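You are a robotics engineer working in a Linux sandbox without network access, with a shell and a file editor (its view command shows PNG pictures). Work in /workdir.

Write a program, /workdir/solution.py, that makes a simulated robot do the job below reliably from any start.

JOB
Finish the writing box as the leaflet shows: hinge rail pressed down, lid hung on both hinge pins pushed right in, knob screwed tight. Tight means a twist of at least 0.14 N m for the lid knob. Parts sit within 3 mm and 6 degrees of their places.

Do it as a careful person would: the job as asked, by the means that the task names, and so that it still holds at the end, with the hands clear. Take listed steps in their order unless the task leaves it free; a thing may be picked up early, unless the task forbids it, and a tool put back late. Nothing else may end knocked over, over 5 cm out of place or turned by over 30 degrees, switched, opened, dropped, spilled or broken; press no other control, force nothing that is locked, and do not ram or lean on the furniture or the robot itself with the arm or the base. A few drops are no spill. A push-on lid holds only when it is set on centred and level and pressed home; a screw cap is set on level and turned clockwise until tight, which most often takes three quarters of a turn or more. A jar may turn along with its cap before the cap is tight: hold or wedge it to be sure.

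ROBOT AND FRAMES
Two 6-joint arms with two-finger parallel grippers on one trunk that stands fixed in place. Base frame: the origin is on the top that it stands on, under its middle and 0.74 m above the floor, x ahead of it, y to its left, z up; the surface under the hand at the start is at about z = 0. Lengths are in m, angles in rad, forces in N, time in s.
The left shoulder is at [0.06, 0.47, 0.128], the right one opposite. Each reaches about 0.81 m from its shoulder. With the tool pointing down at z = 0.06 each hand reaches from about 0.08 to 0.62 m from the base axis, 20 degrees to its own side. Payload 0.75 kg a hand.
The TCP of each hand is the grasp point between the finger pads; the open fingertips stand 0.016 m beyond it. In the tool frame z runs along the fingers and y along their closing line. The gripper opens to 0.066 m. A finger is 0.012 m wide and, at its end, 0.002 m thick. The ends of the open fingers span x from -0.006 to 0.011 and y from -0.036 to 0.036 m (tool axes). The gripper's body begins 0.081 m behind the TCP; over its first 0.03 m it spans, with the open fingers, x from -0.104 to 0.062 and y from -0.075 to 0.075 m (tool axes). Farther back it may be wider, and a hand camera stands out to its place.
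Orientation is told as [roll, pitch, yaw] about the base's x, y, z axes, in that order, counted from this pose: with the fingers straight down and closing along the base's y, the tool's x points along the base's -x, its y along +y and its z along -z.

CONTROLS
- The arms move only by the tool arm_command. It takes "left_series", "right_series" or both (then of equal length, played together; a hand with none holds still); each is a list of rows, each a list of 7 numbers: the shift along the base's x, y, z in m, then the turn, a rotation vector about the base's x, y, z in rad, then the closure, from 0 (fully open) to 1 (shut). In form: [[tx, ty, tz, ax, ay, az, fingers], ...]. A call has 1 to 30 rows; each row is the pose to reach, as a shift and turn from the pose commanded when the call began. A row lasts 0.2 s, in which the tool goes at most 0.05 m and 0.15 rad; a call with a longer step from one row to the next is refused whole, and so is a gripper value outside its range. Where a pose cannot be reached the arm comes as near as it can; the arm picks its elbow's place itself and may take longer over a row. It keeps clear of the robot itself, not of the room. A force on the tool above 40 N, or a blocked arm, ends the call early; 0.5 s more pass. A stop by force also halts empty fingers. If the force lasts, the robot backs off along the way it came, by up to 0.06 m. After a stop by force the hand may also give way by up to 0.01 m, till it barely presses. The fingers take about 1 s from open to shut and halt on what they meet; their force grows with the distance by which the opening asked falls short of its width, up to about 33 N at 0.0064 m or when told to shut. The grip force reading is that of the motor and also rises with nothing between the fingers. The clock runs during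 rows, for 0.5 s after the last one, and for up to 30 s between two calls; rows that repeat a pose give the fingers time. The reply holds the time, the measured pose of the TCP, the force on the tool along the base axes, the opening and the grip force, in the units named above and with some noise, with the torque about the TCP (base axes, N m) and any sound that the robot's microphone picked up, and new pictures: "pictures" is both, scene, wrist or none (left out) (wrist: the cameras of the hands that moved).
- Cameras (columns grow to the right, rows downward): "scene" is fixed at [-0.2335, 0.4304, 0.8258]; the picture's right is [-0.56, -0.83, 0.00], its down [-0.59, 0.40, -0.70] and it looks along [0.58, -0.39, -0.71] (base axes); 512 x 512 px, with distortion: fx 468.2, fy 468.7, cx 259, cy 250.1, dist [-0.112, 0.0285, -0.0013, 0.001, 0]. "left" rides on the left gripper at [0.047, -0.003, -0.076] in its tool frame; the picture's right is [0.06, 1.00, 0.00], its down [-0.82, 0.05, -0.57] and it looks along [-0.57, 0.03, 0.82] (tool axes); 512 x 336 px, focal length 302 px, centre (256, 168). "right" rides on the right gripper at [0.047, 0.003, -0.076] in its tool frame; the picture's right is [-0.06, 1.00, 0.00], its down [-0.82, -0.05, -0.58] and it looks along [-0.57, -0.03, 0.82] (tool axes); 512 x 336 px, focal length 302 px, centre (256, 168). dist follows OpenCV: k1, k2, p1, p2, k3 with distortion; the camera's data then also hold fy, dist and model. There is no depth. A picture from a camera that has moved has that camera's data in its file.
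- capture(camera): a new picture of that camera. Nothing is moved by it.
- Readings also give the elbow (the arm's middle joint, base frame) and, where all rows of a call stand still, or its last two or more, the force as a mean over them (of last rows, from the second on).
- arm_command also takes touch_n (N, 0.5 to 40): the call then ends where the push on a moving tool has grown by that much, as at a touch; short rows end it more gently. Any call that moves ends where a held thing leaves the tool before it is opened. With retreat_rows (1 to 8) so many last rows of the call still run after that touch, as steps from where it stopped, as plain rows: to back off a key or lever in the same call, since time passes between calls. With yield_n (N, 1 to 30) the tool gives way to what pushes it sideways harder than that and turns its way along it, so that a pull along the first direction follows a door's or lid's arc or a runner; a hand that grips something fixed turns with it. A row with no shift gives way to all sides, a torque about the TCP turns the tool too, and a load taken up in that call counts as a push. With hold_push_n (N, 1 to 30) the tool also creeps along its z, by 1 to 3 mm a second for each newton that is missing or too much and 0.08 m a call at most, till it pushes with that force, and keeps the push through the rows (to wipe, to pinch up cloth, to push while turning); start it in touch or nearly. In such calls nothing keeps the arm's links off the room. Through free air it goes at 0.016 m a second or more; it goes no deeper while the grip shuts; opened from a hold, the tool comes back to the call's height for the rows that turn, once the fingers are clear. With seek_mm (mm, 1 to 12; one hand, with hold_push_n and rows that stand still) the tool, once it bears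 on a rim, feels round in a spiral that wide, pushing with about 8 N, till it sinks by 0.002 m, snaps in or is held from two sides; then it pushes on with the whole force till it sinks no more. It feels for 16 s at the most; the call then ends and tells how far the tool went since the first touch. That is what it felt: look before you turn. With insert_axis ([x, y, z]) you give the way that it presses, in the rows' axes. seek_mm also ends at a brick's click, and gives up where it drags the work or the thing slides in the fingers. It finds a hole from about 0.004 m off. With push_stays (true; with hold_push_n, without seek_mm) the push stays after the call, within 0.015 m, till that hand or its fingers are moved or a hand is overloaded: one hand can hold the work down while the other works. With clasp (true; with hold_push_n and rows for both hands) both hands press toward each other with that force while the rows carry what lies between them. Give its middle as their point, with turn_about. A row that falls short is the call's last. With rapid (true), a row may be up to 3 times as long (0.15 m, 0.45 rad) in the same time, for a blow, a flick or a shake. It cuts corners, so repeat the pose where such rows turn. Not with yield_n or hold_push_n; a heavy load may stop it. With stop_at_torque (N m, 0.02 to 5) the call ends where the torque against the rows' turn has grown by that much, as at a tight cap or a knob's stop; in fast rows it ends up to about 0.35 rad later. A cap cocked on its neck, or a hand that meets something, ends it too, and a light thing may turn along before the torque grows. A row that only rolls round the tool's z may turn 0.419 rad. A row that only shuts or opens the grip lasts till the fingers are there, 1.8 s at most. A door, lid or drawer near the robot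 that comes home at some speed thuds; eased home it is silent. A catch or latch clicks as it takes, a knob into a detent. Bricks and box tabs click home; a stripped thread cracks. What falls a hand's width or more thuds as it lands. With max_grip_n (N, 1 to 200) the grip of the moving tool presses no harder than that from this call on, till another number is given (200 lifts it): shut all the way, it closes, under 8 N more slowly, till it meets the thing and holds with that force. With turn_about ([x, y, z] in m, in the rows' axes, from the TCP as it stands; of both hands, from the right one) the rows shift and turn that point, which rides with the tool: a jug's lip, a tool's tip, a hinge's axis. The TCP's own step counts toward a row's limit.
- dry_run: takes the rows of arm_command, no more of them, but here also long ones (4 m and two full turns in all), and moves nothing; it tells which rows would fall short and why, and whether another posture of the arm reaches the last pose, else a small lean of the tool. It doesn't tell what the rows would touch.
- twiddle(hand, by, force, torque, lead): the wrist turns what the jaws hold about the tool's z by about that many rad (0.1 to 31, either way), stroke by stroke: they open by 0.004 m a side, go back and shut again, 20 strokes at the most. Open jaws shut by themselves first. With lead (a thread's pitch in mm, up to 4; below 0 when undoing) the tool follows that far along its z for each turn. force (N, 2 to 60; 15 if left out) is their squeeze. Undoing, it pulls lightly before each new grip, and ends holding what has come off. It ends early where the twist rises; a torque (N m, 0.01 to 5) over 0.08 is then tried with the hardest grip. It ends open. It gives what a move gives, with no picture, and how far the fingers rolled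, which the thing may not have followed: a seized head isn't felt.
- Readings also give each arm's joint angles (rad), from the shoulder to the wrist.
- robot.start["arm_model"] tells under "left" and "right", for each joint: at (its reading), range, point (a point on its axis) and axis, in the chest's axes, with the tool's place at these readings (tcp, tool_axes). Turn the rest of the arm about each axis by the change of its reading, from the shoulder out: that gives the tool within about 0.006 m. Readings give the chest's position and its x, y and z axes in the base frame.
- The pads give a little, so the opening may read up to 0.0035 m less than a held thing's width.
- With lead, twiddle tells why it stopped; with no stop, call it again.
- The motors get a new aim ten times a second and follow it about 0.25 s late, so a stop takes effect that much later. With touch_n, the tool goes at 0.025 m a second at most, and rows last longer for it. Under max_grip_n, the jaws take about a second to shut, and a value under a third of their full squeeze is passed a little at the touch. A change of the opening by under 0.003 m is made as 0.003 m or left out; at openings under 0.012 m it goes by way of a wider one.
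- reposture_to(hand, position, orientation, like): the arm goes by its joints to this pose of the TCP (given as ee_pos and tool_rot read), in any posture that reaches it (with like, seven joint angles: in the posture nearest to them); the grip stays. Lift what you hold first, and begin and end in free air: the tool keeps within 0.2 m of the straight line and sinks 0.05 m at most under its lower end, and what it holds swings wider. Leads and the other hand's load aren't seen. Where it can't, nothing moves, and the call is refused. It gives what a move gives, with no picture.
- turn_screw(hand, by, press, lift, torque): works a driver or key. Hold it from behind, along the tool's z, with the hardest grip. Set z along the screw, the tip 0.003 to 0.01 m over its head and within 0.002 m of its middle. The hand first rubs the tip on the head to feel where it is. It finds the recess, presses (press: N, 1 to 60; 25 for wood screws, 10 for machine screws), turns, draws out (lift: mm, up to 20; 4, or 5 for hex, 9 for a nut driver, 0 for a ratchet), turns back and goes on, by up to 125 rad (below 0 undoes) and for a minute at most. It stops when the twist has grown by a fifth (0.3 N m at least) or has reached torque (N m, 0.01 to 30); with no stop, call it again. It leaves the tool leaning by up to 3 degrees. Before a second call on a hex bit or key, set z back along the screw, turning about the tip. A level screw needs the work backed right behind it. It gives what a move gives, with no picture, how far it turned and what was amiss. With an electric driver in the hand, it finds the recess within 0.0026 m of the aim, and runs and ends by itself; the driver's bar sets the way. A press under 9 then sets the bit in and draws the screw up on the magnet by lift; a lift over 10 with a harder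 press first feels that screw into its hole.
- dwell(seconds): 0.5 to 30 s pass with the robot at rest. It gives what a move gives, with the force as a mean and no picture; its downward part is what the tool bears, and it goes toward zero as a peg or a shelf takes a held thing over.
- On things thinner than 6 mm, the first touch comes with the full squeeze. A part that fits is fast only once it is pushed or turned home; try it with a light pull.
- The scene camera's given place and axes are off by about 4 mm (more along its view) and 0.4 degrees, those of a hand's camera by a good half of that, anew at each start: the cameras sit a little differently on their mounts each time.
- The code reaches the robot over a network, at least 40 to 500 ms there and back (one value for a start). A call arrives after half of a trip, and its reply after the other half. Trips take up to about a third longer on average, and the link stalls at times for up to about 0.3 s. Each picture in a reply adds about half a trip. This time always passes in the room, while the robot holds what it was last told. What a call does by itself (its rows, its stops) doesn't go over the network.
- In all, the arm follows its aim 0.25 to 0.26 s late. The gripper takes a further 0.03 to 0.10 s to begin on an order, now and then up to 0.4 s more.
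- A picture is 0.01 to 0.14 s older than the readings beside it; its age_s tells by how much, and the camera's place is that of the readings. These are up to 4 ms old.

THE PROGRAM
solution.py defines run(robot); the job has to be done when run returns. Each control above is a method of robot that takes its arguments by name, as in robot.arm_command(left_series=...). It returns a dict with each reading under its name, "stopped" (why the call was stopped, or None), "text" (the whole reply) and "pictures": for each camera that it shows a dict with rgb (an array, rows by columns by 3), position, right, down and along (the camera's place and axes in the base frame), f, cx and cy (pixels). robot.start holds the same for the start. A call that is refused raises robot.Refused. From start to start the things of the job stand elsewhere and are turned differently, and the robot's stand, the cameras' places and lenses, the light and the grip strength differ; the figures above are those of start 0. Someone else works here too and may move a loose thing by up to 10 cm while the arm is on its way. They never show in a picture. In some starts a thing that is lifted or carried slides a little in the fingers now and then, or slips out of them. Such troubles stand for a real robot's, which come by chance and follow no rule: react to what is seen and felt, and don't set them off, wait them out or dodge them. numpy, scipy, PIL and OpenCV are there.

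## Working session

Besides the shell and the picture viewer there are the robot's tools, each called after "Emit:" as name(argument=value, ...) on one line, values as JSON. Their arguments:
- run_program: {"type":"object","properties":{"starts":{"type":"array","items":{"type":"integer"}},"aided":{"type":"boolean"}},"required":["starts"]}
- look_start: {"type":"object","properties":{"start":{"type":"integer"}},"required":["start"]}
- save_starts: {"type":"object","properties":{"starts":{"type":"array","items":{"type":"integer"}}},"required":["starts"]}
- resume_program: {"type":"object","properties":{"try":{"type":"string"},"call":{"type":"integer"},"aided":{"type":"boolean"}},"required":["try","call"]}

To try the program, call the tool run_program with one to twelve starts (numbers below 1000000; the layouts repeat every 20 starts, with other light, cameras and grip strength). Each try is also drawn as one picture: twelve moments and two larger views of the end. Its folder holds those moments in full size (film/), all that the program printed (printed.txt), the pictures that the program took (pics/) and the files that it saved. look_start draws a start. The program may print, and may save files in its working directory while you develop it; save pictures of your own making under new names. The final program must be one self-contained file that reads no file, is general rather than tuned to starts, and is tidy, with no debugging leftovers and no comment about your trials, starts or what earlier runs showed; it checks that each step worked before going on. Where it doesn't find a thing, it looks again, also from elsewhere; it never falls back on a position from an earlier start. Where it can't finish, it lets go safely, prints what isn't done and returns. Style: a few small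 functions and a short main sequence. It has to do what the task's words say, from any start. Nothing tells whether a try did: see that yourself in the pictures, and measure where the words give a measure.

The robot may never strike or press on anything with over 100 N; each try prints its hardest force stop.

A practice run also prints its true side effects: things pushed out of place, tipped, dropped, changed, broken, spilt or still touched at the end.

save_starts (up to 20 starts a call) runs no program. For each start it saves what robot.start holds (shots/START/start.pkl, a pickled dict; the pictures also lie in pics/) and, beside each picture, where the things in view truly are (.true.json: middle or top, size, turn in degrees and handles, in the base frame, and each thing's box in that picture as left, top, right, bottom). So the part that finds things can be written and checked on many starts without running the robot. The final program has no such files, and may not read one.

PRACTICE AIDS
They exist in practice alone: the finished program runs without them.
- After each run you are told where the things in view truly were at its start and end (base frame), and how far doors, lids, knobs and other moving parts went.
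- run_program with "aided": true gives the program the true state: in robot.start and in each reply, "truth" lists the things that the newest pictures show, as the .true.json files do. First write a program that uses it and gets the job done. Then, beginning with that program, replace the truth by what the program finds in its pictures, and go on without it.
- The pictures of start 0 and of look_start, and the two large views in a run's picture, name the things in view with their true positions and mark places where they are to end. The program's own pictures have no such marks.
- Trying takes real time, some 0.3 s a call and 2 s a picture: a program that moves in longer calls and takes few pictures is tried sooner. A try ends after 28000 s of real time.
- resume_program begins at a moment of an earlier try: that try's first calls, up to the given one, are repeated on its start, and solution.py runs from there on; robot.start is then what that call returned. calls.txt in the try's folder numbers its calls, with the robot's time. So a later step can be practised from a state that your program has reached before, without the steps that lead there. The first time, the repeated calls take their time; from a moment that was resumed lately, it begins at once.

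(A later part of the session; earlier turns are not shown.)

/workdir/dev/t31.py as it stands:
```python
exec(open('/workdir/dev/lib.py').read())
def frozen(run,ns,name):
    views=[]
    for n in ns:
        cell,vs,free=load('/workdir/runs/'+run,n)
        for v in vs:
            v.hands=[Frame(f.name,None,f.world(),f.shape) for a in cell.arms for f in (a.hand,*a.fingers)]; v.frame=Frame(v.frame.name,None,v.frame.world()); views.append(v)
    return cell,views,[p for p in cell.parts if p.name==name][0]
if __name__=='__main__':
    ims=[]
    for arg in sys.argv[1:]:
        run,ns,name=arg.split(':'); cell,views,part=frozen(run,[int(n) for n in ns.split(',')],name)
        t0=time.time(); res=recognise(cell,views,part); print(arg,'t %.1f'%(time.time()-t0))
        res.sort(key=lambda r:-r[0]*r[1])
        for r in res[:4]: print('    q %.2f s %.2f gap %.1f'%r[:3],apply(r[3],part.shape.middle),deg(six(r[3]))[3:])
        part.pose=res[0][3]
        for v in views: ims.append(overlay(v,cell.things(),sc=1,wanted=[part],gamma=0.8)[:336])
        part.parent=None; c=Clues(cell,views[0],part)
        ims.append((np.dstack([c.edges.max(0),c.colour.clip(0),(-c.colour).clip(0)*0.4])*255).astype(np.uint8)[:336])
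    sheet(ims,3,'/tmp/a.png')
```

```bash
cd /workdir; cat /tmp/src_027/60_search.py; cat dev/debug.py dev/mk.sh dev/show.sh dev/lib.py dev/fake.py
```

```text
# ---------------------------------------------------------------- finding a part that may be anywhere

class Relief:
    """The height of all that is known to stand on the table, in the board's frame."""

    def __init__(self, cell):
        grid = np.stack(np.meshgrid(np.arange(-300, 201, 4), np.arange(-500, 501, 4), [0], indexing="ij"), -1)[:, :, 0]
        eye = np.array([0, 0, 1e5])
        standing = [thing for thing in cell.things() if cell.board in thing.chain()]
        rays = unit(apply(cell.board.pose, grid.reshape(-1, 3)) - eye)
        self.heights = (eye[2] + cast(standing, eye, rays)[0] * rays[:, 2]).reshape(grid.shape[:2])

    def under(self, points):
        cells = np.clip(np.round((points[:, :2] + (300, 500)) / 4).astype(int), 0, np.array(self.heights.shape) - 1)
        return self.heights[cells[:, 0], cells[:, 1]]


def stray_patches(cell, view, part):
    """Masks of the largest patches that have a part's colours where something else should show."""
    grid = np.stack(np.meshgrid(*(np.arange(1, size, 3) for size in view.size)), -1)
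    rays = view.rays(grid.reshape(-1, 2))
    distance, material, _ = cast(cell.bodies(), view.eye(), rays)
    x, y, _ = apply(inv(cell.board.pose), view.eye() + rays * np.minimum(distance, 1e4)[:, None]).T
    material = np.where((x > -300) & (x < 175) & (np.abs(y) < 500), material, UNKNOWN).reshape(grid.shape[:2]).astype(np.uint8)
    material = cv2.resize(material, tuple(view.size), interpolation=cv2.INTER_NEAREST)
    colour, palette = features(view.rgb), features(PALETTE)
    known = np.isin(material, [MATERIALS.index(name) for name in ("board", "wood")])
    if not known.any():
        return []
    palette += np.median((colour - palette[material])[known], axis=0)
    misfit = np.linalg.norm(colour - palette[part.shape.solids[0].material], axis=2) + 0.05
    stray = misfit < np.linalg.norm(colour - palette[MATERIALS.index("finger")], axis=2)
    for k in np.unique(material):
        shown = np.median(colour[material == k], axis=0) if (material == k).sum() > 3000 else palette[k]
        explained = (np.linalg.norm(colour - shown, axis=2) < misfit) | (k == UNKNOWN)
        stray &= ~explained | (cv2.dilate((material == k).astype(np.uint8), np.ones((7, 7))) == 0)
    count, labels, stats, _ = cv2.connectedComponentsWithStats(cv2.morphologyEx(stray.astype(np.uint8), cv2.MORPH_CLOSE, np.ones((3, 3))))
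    return [labels == k for k in 1 + np.argsort(-stats[1:, cv2.CC_STAT_AREA])[:8] if stats[k, cv2.CC_STAT_AREA] > 20]


def lay(cell, relief, view, part, turn, pixel):
    """Sets a part, turned so, down on what lies behind a pixel; on uneven ground its height and tilt are in doubt."""
    probes = apply(turn, part.shape.probes - part.shape.middle)
    height = BOARD_TOP - probes[:, 2].min()
    for _ in range(3):
        middle = apply(inv(cell.board.pose), view.on_level([pixel], height)[0])
        ground = relief.under(middle + probes * 0.8)
        height = (height + 3 * (ground - probes[:, 2]).max()) / 4
    part.pose = shift(*middle) @ turn @ shift(*-part.shape.middle)
    part.cov = spread((5, 5, 1), (1, 1, 10), part.pose) if np.ptp(ground) < 1 else spread(8, 9)


def overlap(view, part, patch):
    """How well a part's outline and a patch cover each other."""
    drawn = np.zeros(patch.shape, np.uint8)
    cv2.fillConvexPoly(drawn, cv2.convexHull(view.pixels(part.shape.corners, part.world()).round().clip(-2000, 2000).astype(np.int32)), 1)
    return np.count_nonzero(drawn & patch) / np.count_nonzero(drawn | patch)


def recognise(cell, view, part):
    """Tries a part on the stray patches of a view in all ways that it can lie; keeps the best and tells how good it is."""
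    part.parent = None
    relief, patches = Relief(cell), stray_patches(cell, view, part)
    part.parent, guesses, results = cell.board, [], [(0, None, None)]
    for patch in patches:
        pixel = np.argwhere(patch).mean(0)[::-1]
        for rest in part.rests:
            for half in (0, 180):
                tried = []
                for yaw in range(half, half + 180, 15):
                    lay(cell, relief, view, part, spin("z", yaw) @ spin(*rest), pixel)
                    tried.append((overlap(view, part, patch), part.pose, part.cov, patch))
                guesses.append(max(tried, key=lambda guess: guess[0]))
    for cover, part.pose, part.cov, patch in sorted(guesses, key=lambda guess: -guess[0])[:8]:
        if cover > 0.2:
            found, portion = share(fit([view], cell.bodies(), [part], [part], rounds=4), part)
            results.append((portion * found / (found + 8) * np.sqrt(overlap(view, part, patch)), part.pose, part.cov))
    quality, *best = max(results, key=lambda result: result[0])
    if quality > 0:
        part.pose, part.cov = best
    return quality


def overviews(cell, part):
    """Pictures of the table from more and more places, beginning with the hand that fits a part."""
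    arms = [cell.arm(part.side), cell.arm(-part.side)]
    for arm in arms:
        cell.look([arm])
        yield cell.views[0]
    fit([view := cell.view(cell.scene)], cell.bodies(), [cell.scene], cell.things())
    yield view
    for x, y, yaw, dip in ((-20, 60, -70, 70), (60, 200, -90, 65), (-130, 80, -100, 75), (-20, 330, 0, 80), (60, 20, -60, 60)):
        for arm in arms:
            placed = cell.board.pose @ eye_at((x, y * arm.sign, BOARD_TOP), yaw * arm.sign, dip, 300)
            if room(cell, arm, placed) > 20:
                arm.travel(placed, within=10)
                cell.look([arm])
                stand_by(cell, arm)
                yield cell.views[0]


def close_views(cell, part):
    """Pictures of a part from near by and from different sides."""
    middle = apply(part.world(), part.shape.middle)
    arm = min(cell.arms, key=lambda arm: np.linalg.norm(arm.pivots[0] - middle))
    out = middle - arm.pivots[0]
    distance = 150 + 0.6 * np.ptp(part.shape.corners, axis=0).max()
    places = [eye_at(middle, np.arctan2(out[1], out[0]) / DEG + turn, dip, distance + back) @ shift(x=0.15 * distance)
              for dip, back in ((50, 0), (65, 30)) for turn in (0, 50, -50)]
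    for placed in [placed for placed in places if room(cell, arm, placed) > 20][:2]:
        arm.travel(placed, within=10)
        part.parent = None
        cell.look([arm])
        yield cell.views[0]
    stand_by(cell, arm)


def search(cell, part):
    """Finds a part, first roughly and then from near by."""
    part.parent = None
    stand_by(cell, *cell.arms)
    for view in overviews(cell, part):
        if recognise(cell, view, part) > 0.25 and any(recognise(cell, near, part) > 0.5 for near in close_views(cell, part)):
            return
        part.parent = None
    raise Trouble(f"the {part.name} is nowhere to be seen")


# ================================================================ development only
import pickle, time, os, sys, traceback
np.set_printoptions(precision=2, suppress=True, linewidth=200)
LOG = open("log.txt", "w", buffering=1)
NLOOK, START, ORIGIN = [0], [None], [None]
def log(*a): print(*a, file=LOG)
def deg(e): return np.r_[e[:3], e[3:] / DEG]
def overlay(view, bodies, sc=2, wanted=None):
    im = cv2.resize((255 * (np.clip(view.rgb[..., ::-1], 0, 255) / 255) ** 0.8).astype(np.uint8), None, fx=sc, fy=sc, interpolation=cv2.INTER_CUBIC)
    e = Edges(view, bodies, wanted or bodies, gap=4.0)
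    if len(e.pixels):
        e.measure(3)
        ok = np.minimum(2 * match(e.place, e.strength, np.zeros(len(e.place)), 1.0).max(1), 1) > 0.5
        for p, g in zip(e.pixels, ok):
            cv2.circle(im, tuple(int(v) for v in np.round(((p + .5) * sc - .5) * 16)), 14, (0, 255, 0) if g else (255, 0, 255), -1, cv2.LINE_AA, 4)
    return im
NAMES = {"partition": "box partition", "hinge rail": "hinge rail", "lid": "box lid", "left pin": "hinge pin", "right pin": "hinge pin", "knob": "lid knob", "pen rest": "pen rest"}
def truth_of(cell, p):
    T = [t for t in getattr(cell, "truth", None) or [] if t["name"] == NAMES.get(p.name)]
    if not T or ORIGIN[0] is None: return ""
    mid = apply(inv(cell.board.pose) @ p.world(), p.shape.middle)
    t = min(T, key=lambda t: np.linalg.norm(np.array(t["centre"]) * 1000 - ORIGIN[0] - mid))
    return f"est-true {(mid - (np.array(t['centre']) * 1000 - ORIGIN[0])).round(1)} yaw {t['yaw']} tilt {t['tilt']}"
_look = Cell.look
def look(self, arms, parts=(), *a, **k):
    before = [arm.hand.pose for arm in arms]; pb = [p.pose for p in parts]
    t0 = time.time(); prior = snapshot(self)
    tally = _look(self, arms, parts, *a, **k)
    n = NLOOK[0] = NLOOK[0] + 1
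    log(f"  look {n} call {self.calls} t {time.time() - t0:.1f} box", deg(six(self.box.pose))[[0, 1, 5]])
    for arm, b, v in zip(arms, before, self.views):
        log("     ", arm.side, "moved", deg(between(b, arm.hand.pose)), " ".join(f"{body.name}:{c[0]:.0f}/{c[1]:.0f}" for (view, body), c in tally.items() if view is v))
    for p, b in zip(parts, pb):
        log("     ", p.name, "moved", deg(six(inv(b) @ p.pose)), "at", deg(six(inv(self.box.world()) @ p.world())), truth_of(self, p))
    pickle.dump(dict(prior=prior, post=snapshot(self), arms=[a.side for a in arms], free=[1] + [frames_of(self).index(p) for p in parts], views=[v.saved for v in self.views]), open(f"L{n:03d}.pkl", "wb"))
    return tally
Cell.look = look
_call = Cell.call
def call(self, control, **arguments):
    self.calls = getattr(self, "calls", 0) + 1
    reply = _call(self, control, **arguments)
    for l in reply["text"].split("\n"):
        if not l.startswith(("left_", "right_", "clock", "chest", "left joints", "right joints")) and l.strip() and "picture" not in l: log("   TEXT call", self.calls, l[:300])
    return reply
Cell.call = call
_init = View.__init__
def init(self, frame, picture):
    _init(self, frame, picture)
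    self.saved = dict({k: v for k, v in picture.items() if k != "rgb"}, name=frame.name, jpg=cv2.imencode(".jpg", picture["rgb"][..., ::-1], [1, 98, cv2.IMWRITE_JPEG_SAMPLING_FACTOR, cv2.IMWRITE_JPEG_SAMPLING_FACTOR_444])[1])
View.__init__ = init
def snapshot(cell):
    fr = frames_of(cell)
    return dict(frames=[(f.pose, f.cov, fr.index(f.parent) if f.parent else None) for f in fr], openings=[a.opening for a in cell.arms])
def view(self, camera):
    self.calls = getattr(self, "calls", 0) + 1
    reply = self.robot.capture(camera=camera.name); self.truth = reply.get("truth")
    return View(camera, reply["pictures"][camera.name])
Cell.view = view
def checkpoint(cell, name):
    pickle.dump(pack(cell), open(f"cp_{name}.pkl", "wb")); log("checkpoint", name, "call", cell.calls)
def frames_of(cell): return [cell.board, cell.box, cell.scene] + cell.parts + [f for a in cell.arms for f in (a.hand, a.camera)]
def pack(cell):
    return dict(snapshot(cell), calls=cell.calls, origin=ORIGIN[0],
                arms=[{k: v for k, v in vars(a).items() if isinstance(v, (np.ndarray, float, int))} for a in cell.arms], start=START[0], n=NLOOK[0])
def restore(robot, path):
    d = pickle.load(open(path, "rb")); now = robot.start
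    class Proxy:
        start = d["start"]
        def __getattr__(s, k): return getattr(robot, k)
    START[0] = d["start"]; NLOOK[0] = d["n"]; ORIGIN[0] = d["origin"]
    cell = Cell(Proxy()); fr = frames_of(cell)
    for a, v in zip(cell.arms, d["arms"]): vars(a).update(v); a.read(now)
    for f, (p, c, parent) in zip(fr, d["frames"]): f.pose, f.cov, f.parent = p, c, None if parent is None else fr[parent]
    cell.calls = d["calls"]
    return cell
def wrap(name, after=None):
    f = globals()[name]
    def g(*a, **k):
        log(name, *[x.name if isinstance(x, Frame) else x.side if isinstance(x, Arm) else x for x in a if isinstance(x, (Frame, Arm, int, float))])
        r = f(*a, **k)
        if after: log(" ", name, "->", *after(r, *a))
        return r
    globals()[name] = g
for _n in ("search", "carry", "watch", "release", "confirm", "drive_pin", "screw", "pass_pin", "clear_away"): wrap(_n)
wrap("take", lambda r, cell, arm, part, grasp: ("opening", arm.opening, "F", arm.force, "off", deg(six(inv(part.pose) @ inv(grasp)))))
wrap("align", lambda r, cell, arm, part, goal, *a: (misplacement(cell, part, goal).ravel(),))
wrap("feed", lambda r, cell, arm, part: (round(r, 1), misplacement(cell, part, part.seat).ravel(), "F", arm.force))
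wrap("press", lambda r, arm, f: (r, arm.force))
wrap("choose_grasp", lambda r, cell, arm, part, goal, grasps: ([i for i, g in enumerate(grasps) if g is r],))
_recognise = recognise
def recognise(cell, view, part):
    prior = snapshot(cell); q = _recognise(cell, view, part); n = NLOOK[0] = NLOOK[0] + 1
    log("  recognise", n, part.name, view.frame.name, "q %.2f" % q, *((deg(six(part.pose)), truth_of(cell, part)) if q else ()))
    pickle.dump(dict(prior=prior, post=snapshot(cell), arms=[], free=[frames_of(cell).index(part)], views=[view.saved]), open(f"L{n:03d}.pkl", "wb"))
    return q
_recover = recover
def recover(cell):
    if sys.exc_info()[1]: log("TROUBLE call", cell.calls, sys.exc_info()[1]); print("trouble:", sys.exc_info()[1])
    _recover(cell)
recover.__name__ = "recover"
_persist = persist
def persist(cell, step, part, *a):
    checkpoint(cell, step.__name__ + "_" + part.name.replace(" ", "_")); log("=========", step.__name__, part.name, "clock", cell.reply["clock"] if hasattr(cell, "reply") else 0)
    _persist(cell, step, part, *a)
_survey = survey
def survey(cell):
    START[0] = cell.robot.start
    T = {t["name"]: t for t in cell.robot.start.get("truth") or []}
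    if "box partition" in T: ORIGIN[0] = np.array(T["box partition"]["centre"]) * 1000 - [-65, 290, 39]
    _survey(cell); log("board", deg(six(cell.board.pose)), ORIGIN[0])
def resume(robot, path, names):
    cell = restore(robot, path); P = {p.name: p for p in cell.parts}
    try:
        for step, name in names: persist(cell, globals()[step], P[name])
    except Trouble as t: print("gave up:", t)
    clear_away(cell)
#!/bin/bash
# usage: mk.sh            final program
#        mk.sh d [file]   with logging, and an experiment
cd /workdir
if [ -z "$1" ]; then cat src/*.py > solution.py; else cat src/*.py dev/debug.py $2 > solution.py; fi
python3 -m py_compile solution.py && wc -l solution.py
#!/bin/bash
# show.sh run from-pattern lines [all]
if [ -z "$4" ]; then F='^      \(left\|right\) moved'; else F='^NOTHING'; fi
grep -v "$F" /workdir/runs/$1/log.txt | grep -m1 -A$3 -e "$2" | cut -c1-190
import glob, json, pickle, os, sys, time
for f in sorted(glob.glob('/workdir/src/[0-8]*.py')): exec(open(f).read())
np.set_printoptions(precision=2, suppress=True, linewidth=200)
DOWN = np.diag([-1., 1, -1, 1])
def reading(d, h):
    T = np.eye(4); T[:3, :3] = Rotation.from_euler('xyz', d[h + '_tool_rot']).as_matrix() @ DOWN[:3, :3]; T[:3, 3] = np.array(d[h + '_ee_pos']) * 1000
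    return T
def campose(c):
    T = np.eye(4); T[:3, :3] = Rotation.from_matrix(np.array([c['right'], c['down'], c['along']]).T).as_matrix(); T[:3, 3] = np.array(c['position']) * 1000
    return T
def overlay(view, bodies, sc=2, wanted=None, all_edges=False, crop=None, gamma=1.0):
    im = cv2.resize((255 * (np.clip(view.rgb[..., ::-1], 0, 255) / 255) ** gamma).astype(np.uint8), None, fx=sc, fy=sc, interpolation=cv2.INTER_CUBIC)
    e = Edges(view, bodies, wanted or bodies, gap=2.0 if sc > 2 else 3.0)
    if len(e.pixels):
        e.measure(3)
        ok = np.minimum(2 * match(e.place, e.strength, np.zeros(len(e.place)), 1.0).max(1), 1) > 0.5
        for p, g in zip(e.pixels, ok):
            cv2.circle(im, tuple(int(v) for v in np.round(((p + .5) * sc - .5) * 16)), 12, (0, 255, 0) if g else (255, 0, 255), -1, cv2.LINE_AA, 4)
    if crop: im = im[int(crop[1] * sc):int(crop[3] * sc), int(crop[0] * sc):int(crop[2] * sc)]
    return im
def sheet(ims, cols, out, labels=None):
    w = max(i.shape[1] for i in ims); h = max(i.shape[0] for i in ims)
    W = np.zeros((h * ((len(ims) + cols - 1) // cols), w * cols, 3), np.uint8)
    for k, i in enumerate(ims):
        W[k // cols * h:k // cols * h + i.shape[0], k % cols * w:k % cols * w + i.shape[1]] = i
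        cv2.putText(W, str(labels[k] if labels else k), (k % cols * w + 4, k // cols * h + 16), 0, .55, (0, 255, 255), 1, cv2.LINE_AA)
    cv2.imwrite(out, W)
def ortho(v, z, xr, yr, sc=4, gamma=0.8, step=10, placed=np.eye(4), axes='xyz'):
    """picture: right = first range's... rows = x, columns = y"""
    xs = np.arange(xr[0], xr[1], 1 / sc); ys = np.arange(yr[0], yr[1], 1 / sc)
    X, Y = np.meshgrid(xs, ys, indexing='ij'); P = np.zeros(X.shape + (3,))
    for a, val in zip(axes, (X, Y, z)): P[..., 'xyz'.index(a)] = val
    px = v.pixels(P, placed); im = v.sample(px) * v.inside(px, 0)[..., None]
    im = np.ascontiguousarray((255 * (np.clip(im[..., ::-1], 0, 255) / 255) ** gamma).astype(np.uint8))
    for x in range(int(np.ceil(xr[0] / step)) * step, xr[1], step):
        for y in range(int(np.ceil(yr[0] / step)) * step, yr[1], step):
            cv2.circle(im, (int((y - yr[0]) * sc), int((x - xr[0]) * sc)), 1, (0, 255, 0), -1)
        cv2.putText(im, str(x), (0, int((x - xr[0]) * sc) + 4), 0, .38, (255, 255, 0))
    for y in range(int(np.ceil(yr[0] / step)) * step, yr[1], step):
        cv2.putText(im, str(y), (int((y - yr[0]) * sc) - 10, im.shape[0] - 4), 0, .38, (255, 255, 0))
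    return im
def frames_of(cell): return [cell.board, cell.box, cell.scene] + cell.parts + [f for a in cell.arms for f in (a.hand, a.camera)]
class Fake:
    start = pickle.load(open('/workdir/shots/1/start.pkl', 'rb'))
def load(run, n, which='post'):
    d = pickle.load(open(glob.glob(f'/workdir/runs/{run:03d}_*/L{n:03d}.pkl')[0] if isinstance(run, int) else f'{run}/L{n:03d}.pkl', 'rb')); s = d[which]
    cell = Cell(Fake); fr = frames_of(cell)
    for f, (p, c, parent) in zip(fr, s['frames']): f.pose, f.cov, f.parent = p, c, None if parent is None else fr[parent]
    for p in cell.parts:
        if 'parts' in s and fr.index(p) not in s['parts']: p.parent = None
    for a, o in zip(cell.arms, s['openings']):
        a.opening = o
        for finger, k in zip(a.fingers, SIDES): finger.pose = shift(y=k * o / 2)
    cams = dict(left=cell.left.camera, right=cell.right.camera, scene=cell.scene)
    views = [View(cams[v['name']], dict(v, rgb=cv2.imdecode(v['jpg'], 1)[..., ::-1])) for v in d['views']]
    return cell, views, [getattr(cell, a).hand for a in d['arms']] + [fr[i] for i in d['free']]
def deg(e): return np.r_[e[:3], e[3:] / DEG]
def load_cp(path):
    d = pickle.load(open(path, "rb"))
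    class F: start = d["start"]
    cell = Cell(F); fr = frames_of(cell)
    for a, v in zip(cell.arms, d["arms"]): vars(a).update(v)
    for f, (p, c, parent) in zip(fr, d["frames"]): f.pose, f.cov, f.parent = p, c, None if parent is None else fr[parent]
    return cell
import sys; sys.path.insert(0,'/workdir/dev')
exec(open('/workdir/dev/lib.py').read())
exec(open('/workdir/src/90_main.py').read())
import inspect
class Robot:
    class Refused(Exception): pass
    def __init__(s,n):
        s.start=pickle.load(open(f'/workdir/shots/{n}/start.pkl','rb')); s.state={k:v for k,v in s.start.items() if k.startswith(('left_','right_'))}
        s.cmd={h:reading(s.start,h) for h in ('left','right')}; s.worst={}; s.calls=0
    def note(s,what,value):
        st=[f for f in inspect.stack(0)]; names=[f.function for f in st if f.function not in ('note','arm_command','call','send','glide','go','travel','<module>','run','persist','<genexpr>','trial')]
        key=(what,'<'.join(names[:1]+names[-1:]))
        if value<s.worst.get(key,1e9): s.worst[key]=value
    def arm_command(s,**kw):
        cell=s.cell; s.calls+=1
        for arm in cell.arms:
            rows=kw.get(arm.side+'_series')
            if not rows: continue
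            j=arm.joints; other=cell.arm(-arm.sign)
            for i,r in enumerate(rows):
                T=moved(s.cmd[arm.side],np.array(r[:6])*(1000,1000,1000,1,1,1)); j=arm.inverse(T,j)
                m=np.minimum(j-arm.limits[:,0],arm.limits[:,1]-j)-[0,0,0.35,0,0,0]
                if m.min()<0.05: s.note(f'{arm.side} joint {m.argmin()}',m.min())
                if i%2==0 and len(rows)>6:
                    keep=arm.hand.pose; arm.hand.pose=T
                    g=arm.hand.gap(other.hand)
                    if g<29: s.note('hands',g)
                    held=[p for p in cell.parts if p.parent is arm.hand]
                    for th in cell.things()+[cell.leaflet]:
                        if th in held: continue
                        g=min(p.gap(th) for p in (arm.hand,*arm.fingers))
                        if g<4: s.note(f'{arm.side}-{th.name}',g)
                        g=min([p.gap(th) for p in held]+[99])
                        if g<8 and i>6 and i<len(rows)-4: s.note(f'{held[0].name}-{th.name}',g)
                    arm.hand.pose=keep
            s.cmd[arm.side]=T
            s.state[arm.side+'_ee_pos']=T[:3,3]/1000; s.state[arm.side+'_tool_rot']=Rotation.from_matrix((T@DOWN)[:3,:3]).as_euler('xyz')
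            s.state[arm.side+'_joint angles']=np.insert(j,2,0)
            o=(1-rows[-1][6])*66
            near=[p for p in cell.parts if p.parent and min(np.linalg.norm(apply(p.world(),p.shape.corners)-T[:3,3],axis=1))<42 and (p.parent is arm.hand or getattr(s,'wants',None) is p)]
            s.state[arm.side+'_opening']=max([o]+[p.width-1 for p in near])/1000
        return dict(s.state,stopped=None,text='snap')
    def twiddle(s,**kw): return dict(s.state,stopped='twist',text='')
def trial(n):
    global Cell,recognise,find_board,calibrate_camera,take,recover,release
    r=Robot(n)
    T={t['name']:t for t in json.load(open(glob.glob(f'/workdir/shots/{n}/pics/*scene*.true.json')[0]))['things']}
    o=np.array(T["box partition"]["centre"]) * 1000 - [-65, 290, 39]
    def rec(cell,v,part):
        part.parent=cell.board; part.cov=spread(1,1)
        if part is cell.lid:
            t=T['box lid']; part.pose=shift(*(np.array(t['centre'])*1000-o))@spin('z',t['yaw']+90)@spin('y',-t['tilt'])@shift(45,0,-1.7)
        else: part.pose=shift(*(np.array(T['lid knob']['centre'])*1000-o-[0,0,12]))
        return 1
    def fb(cell,v): r.cell=cell; cell.board.pose=shift(*o); return True
    recognise,find_board,calibrate_camera=rec,fb,lambda arm:None
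    def look(self,arms,parts=(),rounds=3):
        self.views=[None]; r.looks=getattr(r,'looks',0)+1
        for p in parts:
            if p.parent in [a.hand for a in self.arms] and np.abs(misplacement(self,p,p.seat)).max()<8: p.pose=inv(p.parent.pose)@self.box.world()@p.seat
            if p.parent is self.box and engaged(self,p): p.pose=p.seat if p not in self.pins or not getattr(p,'first',True) else shift(y=3*p.side)@p.seat; p.first=False
        return {(0,b):np.array([50,50]) for b in self.things()}
    Cell.look=look
    def tk(cell,arm,part,grasp):
        r.wants=part; k=[i for i,g in enumerate(part.grasps) if g is grasp]
        print('   ',part.name,arm.side,k,'joints',arm.solve(part.world()@grasp),'room %.1f'%min(room(cell,arm,part.world()@grasp,part.width+s,part) for s in (0,SLACK)),'seat %.1f'%min(room(cell,arm,cell.box.world()@part.seat@grasp,part.width+s,part) for s in (0,SLACK))) if VERB else 0
        _take(cell,arm,part,grasp); r.wants=None
    take=tk
    def rc(cell):
        if sys.exc_info()[1]: print('   TROUBLE',sys.exc_info()[1])
        _recover(cell)
    recover=rc
    def rl(cell,arm,part,*a):
        if engaged(cell,part): part.pose=inv(arm.hand.pose)@cell.box.world()@part.seat
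        _release(cell,arm,part,*a)
    Arm.learn=lambda *a:None
    init=Arm.__init__
    def ini(self,*a): init(self,*a); self.drag[:]=0
    Arm.__init__=ini; Arm.push=lambda self,*a:self.send([self.aim])
    t0=time.time(); print('start',n,o); run(r); Arm.__init__=init
    print('   calls',r.calls,'looks',r.looks,'t %.0f'%(time.time()-t0))
    for k,v in r.worst.items():
        if VERB or 'joint' in k[0] or k[0]=='hands' or not k[1].startswith(('take','drive','feed','release','screw','align')) or 'leaflet' in k[0]: print('     ',k,round(v,2))
_take,_recover,_release=take,recover,release
VERB='-v' in sys.argv
for n in sys.argv[1:]:
    if n!='-v': trial(int(n))
```

```bash
cd /workdir; ls runs | tail -12; grep -l "TROUBLE" runs/*/log.txt | while read f; do echo $f; grep -B3 -m1 "TROUBLE" $f | grep -v "moved" | cut -c1-220; done; cat dev/shares.py dev/t32.py
```

```text
022_start1
023_start1
024_start1
025_start1
026_start6
026_start7
027_start0
027_start18
027_start19
027_start2
027_start5
027_start9
runs/026_start6/log.txt
  feed -> 4.4 [0.83 0.2  4.38 0.68 0.2  4.34] F [ 1.9 -1.9  4.4]
TROUBLE call 623 the pen rest does not go in
runs/026_start7/log.txt
  take -> opening 4.8999999999999995 F [ 0.26 -0.63 -0.25] off [-0.35  0.61  0.55 -0.03  0.18  0.07]
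carry left partition
   TEXT call 39 stopped in row 13 (left hand): the held thing left the tool; the commanded pose is now the measured one
TROUBLE call 39 the left arm stopped: stopped in row 13 (left hand): the held thing left the tool; the commanded pose is now the measured one
runs/027_start0/log.txt
  look 30 call 123 t 0.8 box [-0.03  0.16 -0.11]
TROUBLE call 123 the lid is not where it was
runs/027_start18/log.txt
TROUBLE call 177 the lid does not sit right
runs/027_start19/log.txt
  look 32 call 159 t 0.7 box [ 0.22 -0.05  0.1 ]
TROUBLE call 162 the fingers missed the lid
runs/027_start2/log.txt
TROUBLE call 286 the partition is not where it was
runs/027_start5/log.txt
TROUBLE call 436 the right pin does not go right in
runs/027_start9/log.txt
  take -> opening 4.8 F [-0.47  0.58 -0.1 ] off [ 0.24  0.17  1.73 -0.17 -0.23 -0.07]
carry left partition
   TEXT call 34 stopped in row 12 (left hand): the held thing left the tool; the commanded pose is now the measured one
TROUBLE call 34 the left arm stopped: stopped in row 12 (left hand): the held thing left the tool; the commanded pose is now the measured one
import re,glob,sys,numpy as np
rows={}
for r in sorted(glob.glob('/workdir/runs/'+sys.argv[1])):
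    if r.endswith('027_start2'): continue
    cur=[];ctx=''
    for l in open(r+'/log.txt'):
        if not l.startswith(' '): ctx=l.split()[0]
        if l.startswith('  look'): cur=[]; n=l.split()[1]
        elif re.match(r'\s+(left|right) moved',l): cur.append(l)
        else:
            m=re.match(r'\s+(.*) moved .*est-true \[(.*?)\]',l)
            if m:
                c=[tuple(map(int,x)) for k in cur for x in re.findall(m[1]+r':(\d+)/(\d+)',k)]
                f,s=np.sum(c,0) if c else (0,0); e=np.linalg.norm(np.array(m[2].split(),float))
                rows.setdefault(m[1].split()[-1],[]).append((f/max(s,1),f,e,r[-11:]+':'+n,ctx))
for k,v in rows.items():
    v.sort(); print(k,len(v),'good:',[(round(a,2),int(b),d,e) for a,b,c,d,e in v if c<3][:5]); print('     bad:',[(round(a,2),int(b),round(c),d,e) for a,b,c,d,e in v if c>=3][-4:])
exec(open('/workdir/dev/t31.py').read().split("if __name__")[0])
import re
def truthmid(line,cell,part,post):
    e=np.array(re.search(r'est-true \[(.*?)\]',line)[1].split(),float); return apply(post,part.shape.middle)-e
for run in sys.argv[1:]:
    L=[l for l in open(f'/workdir/runs/{run}/log.txt') if l.startswith('  recognise') and 'est-true' in l and l.split()[2] in ('lid','knob')]
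    for l in L:
        n=int(l.split()[1]); name=l.split()[2]
        cell,views,part=frozen(run,[n],name); tm=truthmid(l,cell,part,part.pose)
        if name=='lid': cell.knob.parent=None if n<16 else cell.knob.parent
        t0=time.time(); res=recognise(cell,views,part); res.sort(key=lambda r:-r[0]*r[1])
        print(run,n,name,views[0].frame.name,'old q',l.split()[5],'t %.0f'%(time.time()-t0),' | '.join('q %.2f s %.2f gap %.0f err %.0f up %.1f yaw %.0f'%(*r[:3],np.linalg.norm(apply(r[3],part.shape.middle)-tm),r[3][2,2],np.arctan2(r[3][1,0],r[3][0,0])/DEG) for r in res[:2]),flush=True)
```

```bash
cd /workdir; cat dev/t31.py; grep -n "sit right" -B14 runs/027_start18/log.txt | cut -c1-220 | head -40; grep -n "sit right" -A30 runs/027_start18/log.txt | grep -v "  left moved\|  right moved" | cut -c1-200 | head -40
```

```text
exec(open('/workdir/dev/lib.py').read())
def frozen(run,ns,name):
    views=[]
    for n in ns:
        cell,vs,free=load('/workdir/runs/'+run,n)
        for v in vs:
            v.hands=[Frame(f.name,None,f.world(),f.shape) for a in cell.arms for f in (a.hand,*a.fingers)]; v.frame=Frame(v.frame.name,None,v.frame.world()); views.append(v)
    return cell,views,[p for p in cell.parts if p.name==name][0]
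if __name__=='__main__':
    ims=[]
    for arg in sys.argv[1:]:
        run,ns,name=arg.split(':'); cell,views,part=frozen(run,[int(n) for n in ns.split(',')],name)
        t0=time.time(); res=recognise(cell,views,part); print(arg,'t %.1f'%(time.time()-t0))
        res.sort(key=lambda r:-r[0]*r[1])
        for r in res[:4]: print('    q %.2f s %.2f gap %.1f'%r[:3],apply(r[3],part.shape.middle),deg(six(r[3]))[3:])
        part.pose=res[0][3]
        for v in views: ims.append(overlay(v,cell.things(),sc=1,wanted=[part],gamma=0.8)[:336])
        part.parent=None; c=Clues(cell,views[0],part)
        ims.append((np.dstack([c.edges.max(0),c.colour.clip(0),(-c.colour).clip(0)*0.4])*255).astype(np.uint8)[:336])
    sheet(ims,3,'/tmp/a.png')
155-  look 36 call 168 t 2.2 box [ 0.48 -0.01  0.03]
156-      left moved [ 0.01  0.02 -0.01 -0.   -0.   -0.  ] board:426/441 box:151/185 hinge rail:136/161 lid:147/168 left pin:23/23 right pin:25/29
157-      right moved [-0.03  0.07 -0.05  0.04  0.05  0.01] board:104/109 hinge rail:113/125 lid:157/165 left pin:10/10 knob:12/16 pen rest:33/36
158-      lid moved [ 0.03 -0.61 -0.01 -0.04  0.05 -0.73] at [-22.17  -0.39  64.77   0.08   0.06  -0.83] est-true [ 0.1 -0.8 -1. ] yaw -91.0 tilt 0
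159-  look 37 call 171 t 2.0 box [ 0.48 -0.28  0.09]
160-      left moved [ 0.03 -0.02  0.02  0.    0.01  0.01] board:431/446 box:145/195 hinge rail:131/161 lid:135/148 left pin:23/23 right pin:25/29
161-      right moved [-0.26  0.25  0.35  0.17  0.03  0.04] board:103/104 hinge rail:108/119 lid:155/163 left pin:10/11 knob:17/21 pen rest:30/32
162-      lid moved [-0.04  0.07 -0.07  0.25  0.03 -0.03] at [-22.87   0.06  64.96   0.19   0.15  -0.21] est-true [-0.6 -0.2 -0.8] yaw -90.0 tilt 0
163-release right lid
164-confirm lid
165-  look 38 call 177 t 1.5 box [ 0.36 -0.58  0.15]
166-      left moved [-0.02  0.05 -0.06 -0.01 -0.01 -0.01] board:463/479 box:149/202 hinge rail:159/190 lid:175/186 left pin:23/23 right pin:24/28
167-      right moved [ 0.18 -0.69 -0.01 -0.2  -0.1  -0.11] board:382/401 hinge rail:237/252 lid:222/235 left pin:17/17 right pin:19/20 knob:24/28 pen rest:77/82
168-      lid moved [-0.13  0.15 -0.72 -0.04 -0.01  0.2 ] at [-23.27  -0.37  64.74   0.03   0.12  -0.02] est-true [-0.1 -0.1 -1. ] yaw -90.0 tilt 0
169:TROUBLE call 177 the lid does not sit right
169:TROUBLE call 177 the lid does not sit right
170-choose_grasp right lid
171-  choose_grasp -> [0]
172-take right lid
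173-  look 39 call 182 t 0.8 box [ 0.43 -0.76  0.17]
175-      lid moved [ 0.16 -0.09 -0.33  0.21  0.07  0.15] at [-23.11  -0.46  64.41   0.24   0.19   0.13] est-true [ 0.1 -0.5 -1.3] yaw -90.0 tilt 0
176-  look 40 call 185 t 0.8 box [ 0.27 -0.92 -0.02]
178-      lid moved [ 0.24  0.13 -0.05  0.    0.14  0.16] at [-22.87  -0.33  64.36   0.24   0.33   0.28] est-true [ 0.2 -0.5 -1.2] yaw -90.0 tilt 0
179-  take -> opening 3.5 F [-1.54 -3.17 -0.28] off [-0.89 -1.04  0.31 -0.21  0.01  0.13]
180-watch left
181-  look 41 call 191 t 2.3 box [ 0.13 -0.67  0.08]
184-      lid moved [-0.64 -0.45  0.78 -0.44 -0.4  -0.03] at [-22.92  -0.36  65.58  -0.07  -0.09   0.1 ] est-true [-1.  -0.2 -0.3] yaw -90.0 tilt 0
185-align right lid 0.6
186-  look 42 call 200 t 1.6 box [ 0.28 -0.82  0.15]
189-      lid moved [ 0.73  0.77 -0.58  0.53 -0.05  0.68] at [-32.58   1.11  68.27   0.34  -0.12   0.72] est-true [-0.5 -0.5 -0.6] yaw -89.0 tilt 0
190-  look 43 call 204 t 1.9 box [ 0.34 -0.81  0.19]
193-      lid moved [ 0.04  0.03 -0.06  0.01 -0.05  0.05] at [-32.93   0.03  69.35   0.02   0.04   0.1 ] est-true [-0.8 -1.1 -0.4] yaw -90.0 tilt 0
194-  align -> [ 0.    0.03  0.33 -0.25  0.03  0.37]
195-feed right lid
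196-  look 44 call 209 t 2.0 box [ 0.54 -0.62  0.07]
199-      lid moved [ 0.02 -0.64  0.48  0.23 -0.43 -0.72] at [-30.04   0.95  65.     0.03  -0.35  -0.07] est-true [-0.7 -0.7 -1.1] yaw -90.0 tilt 0
```

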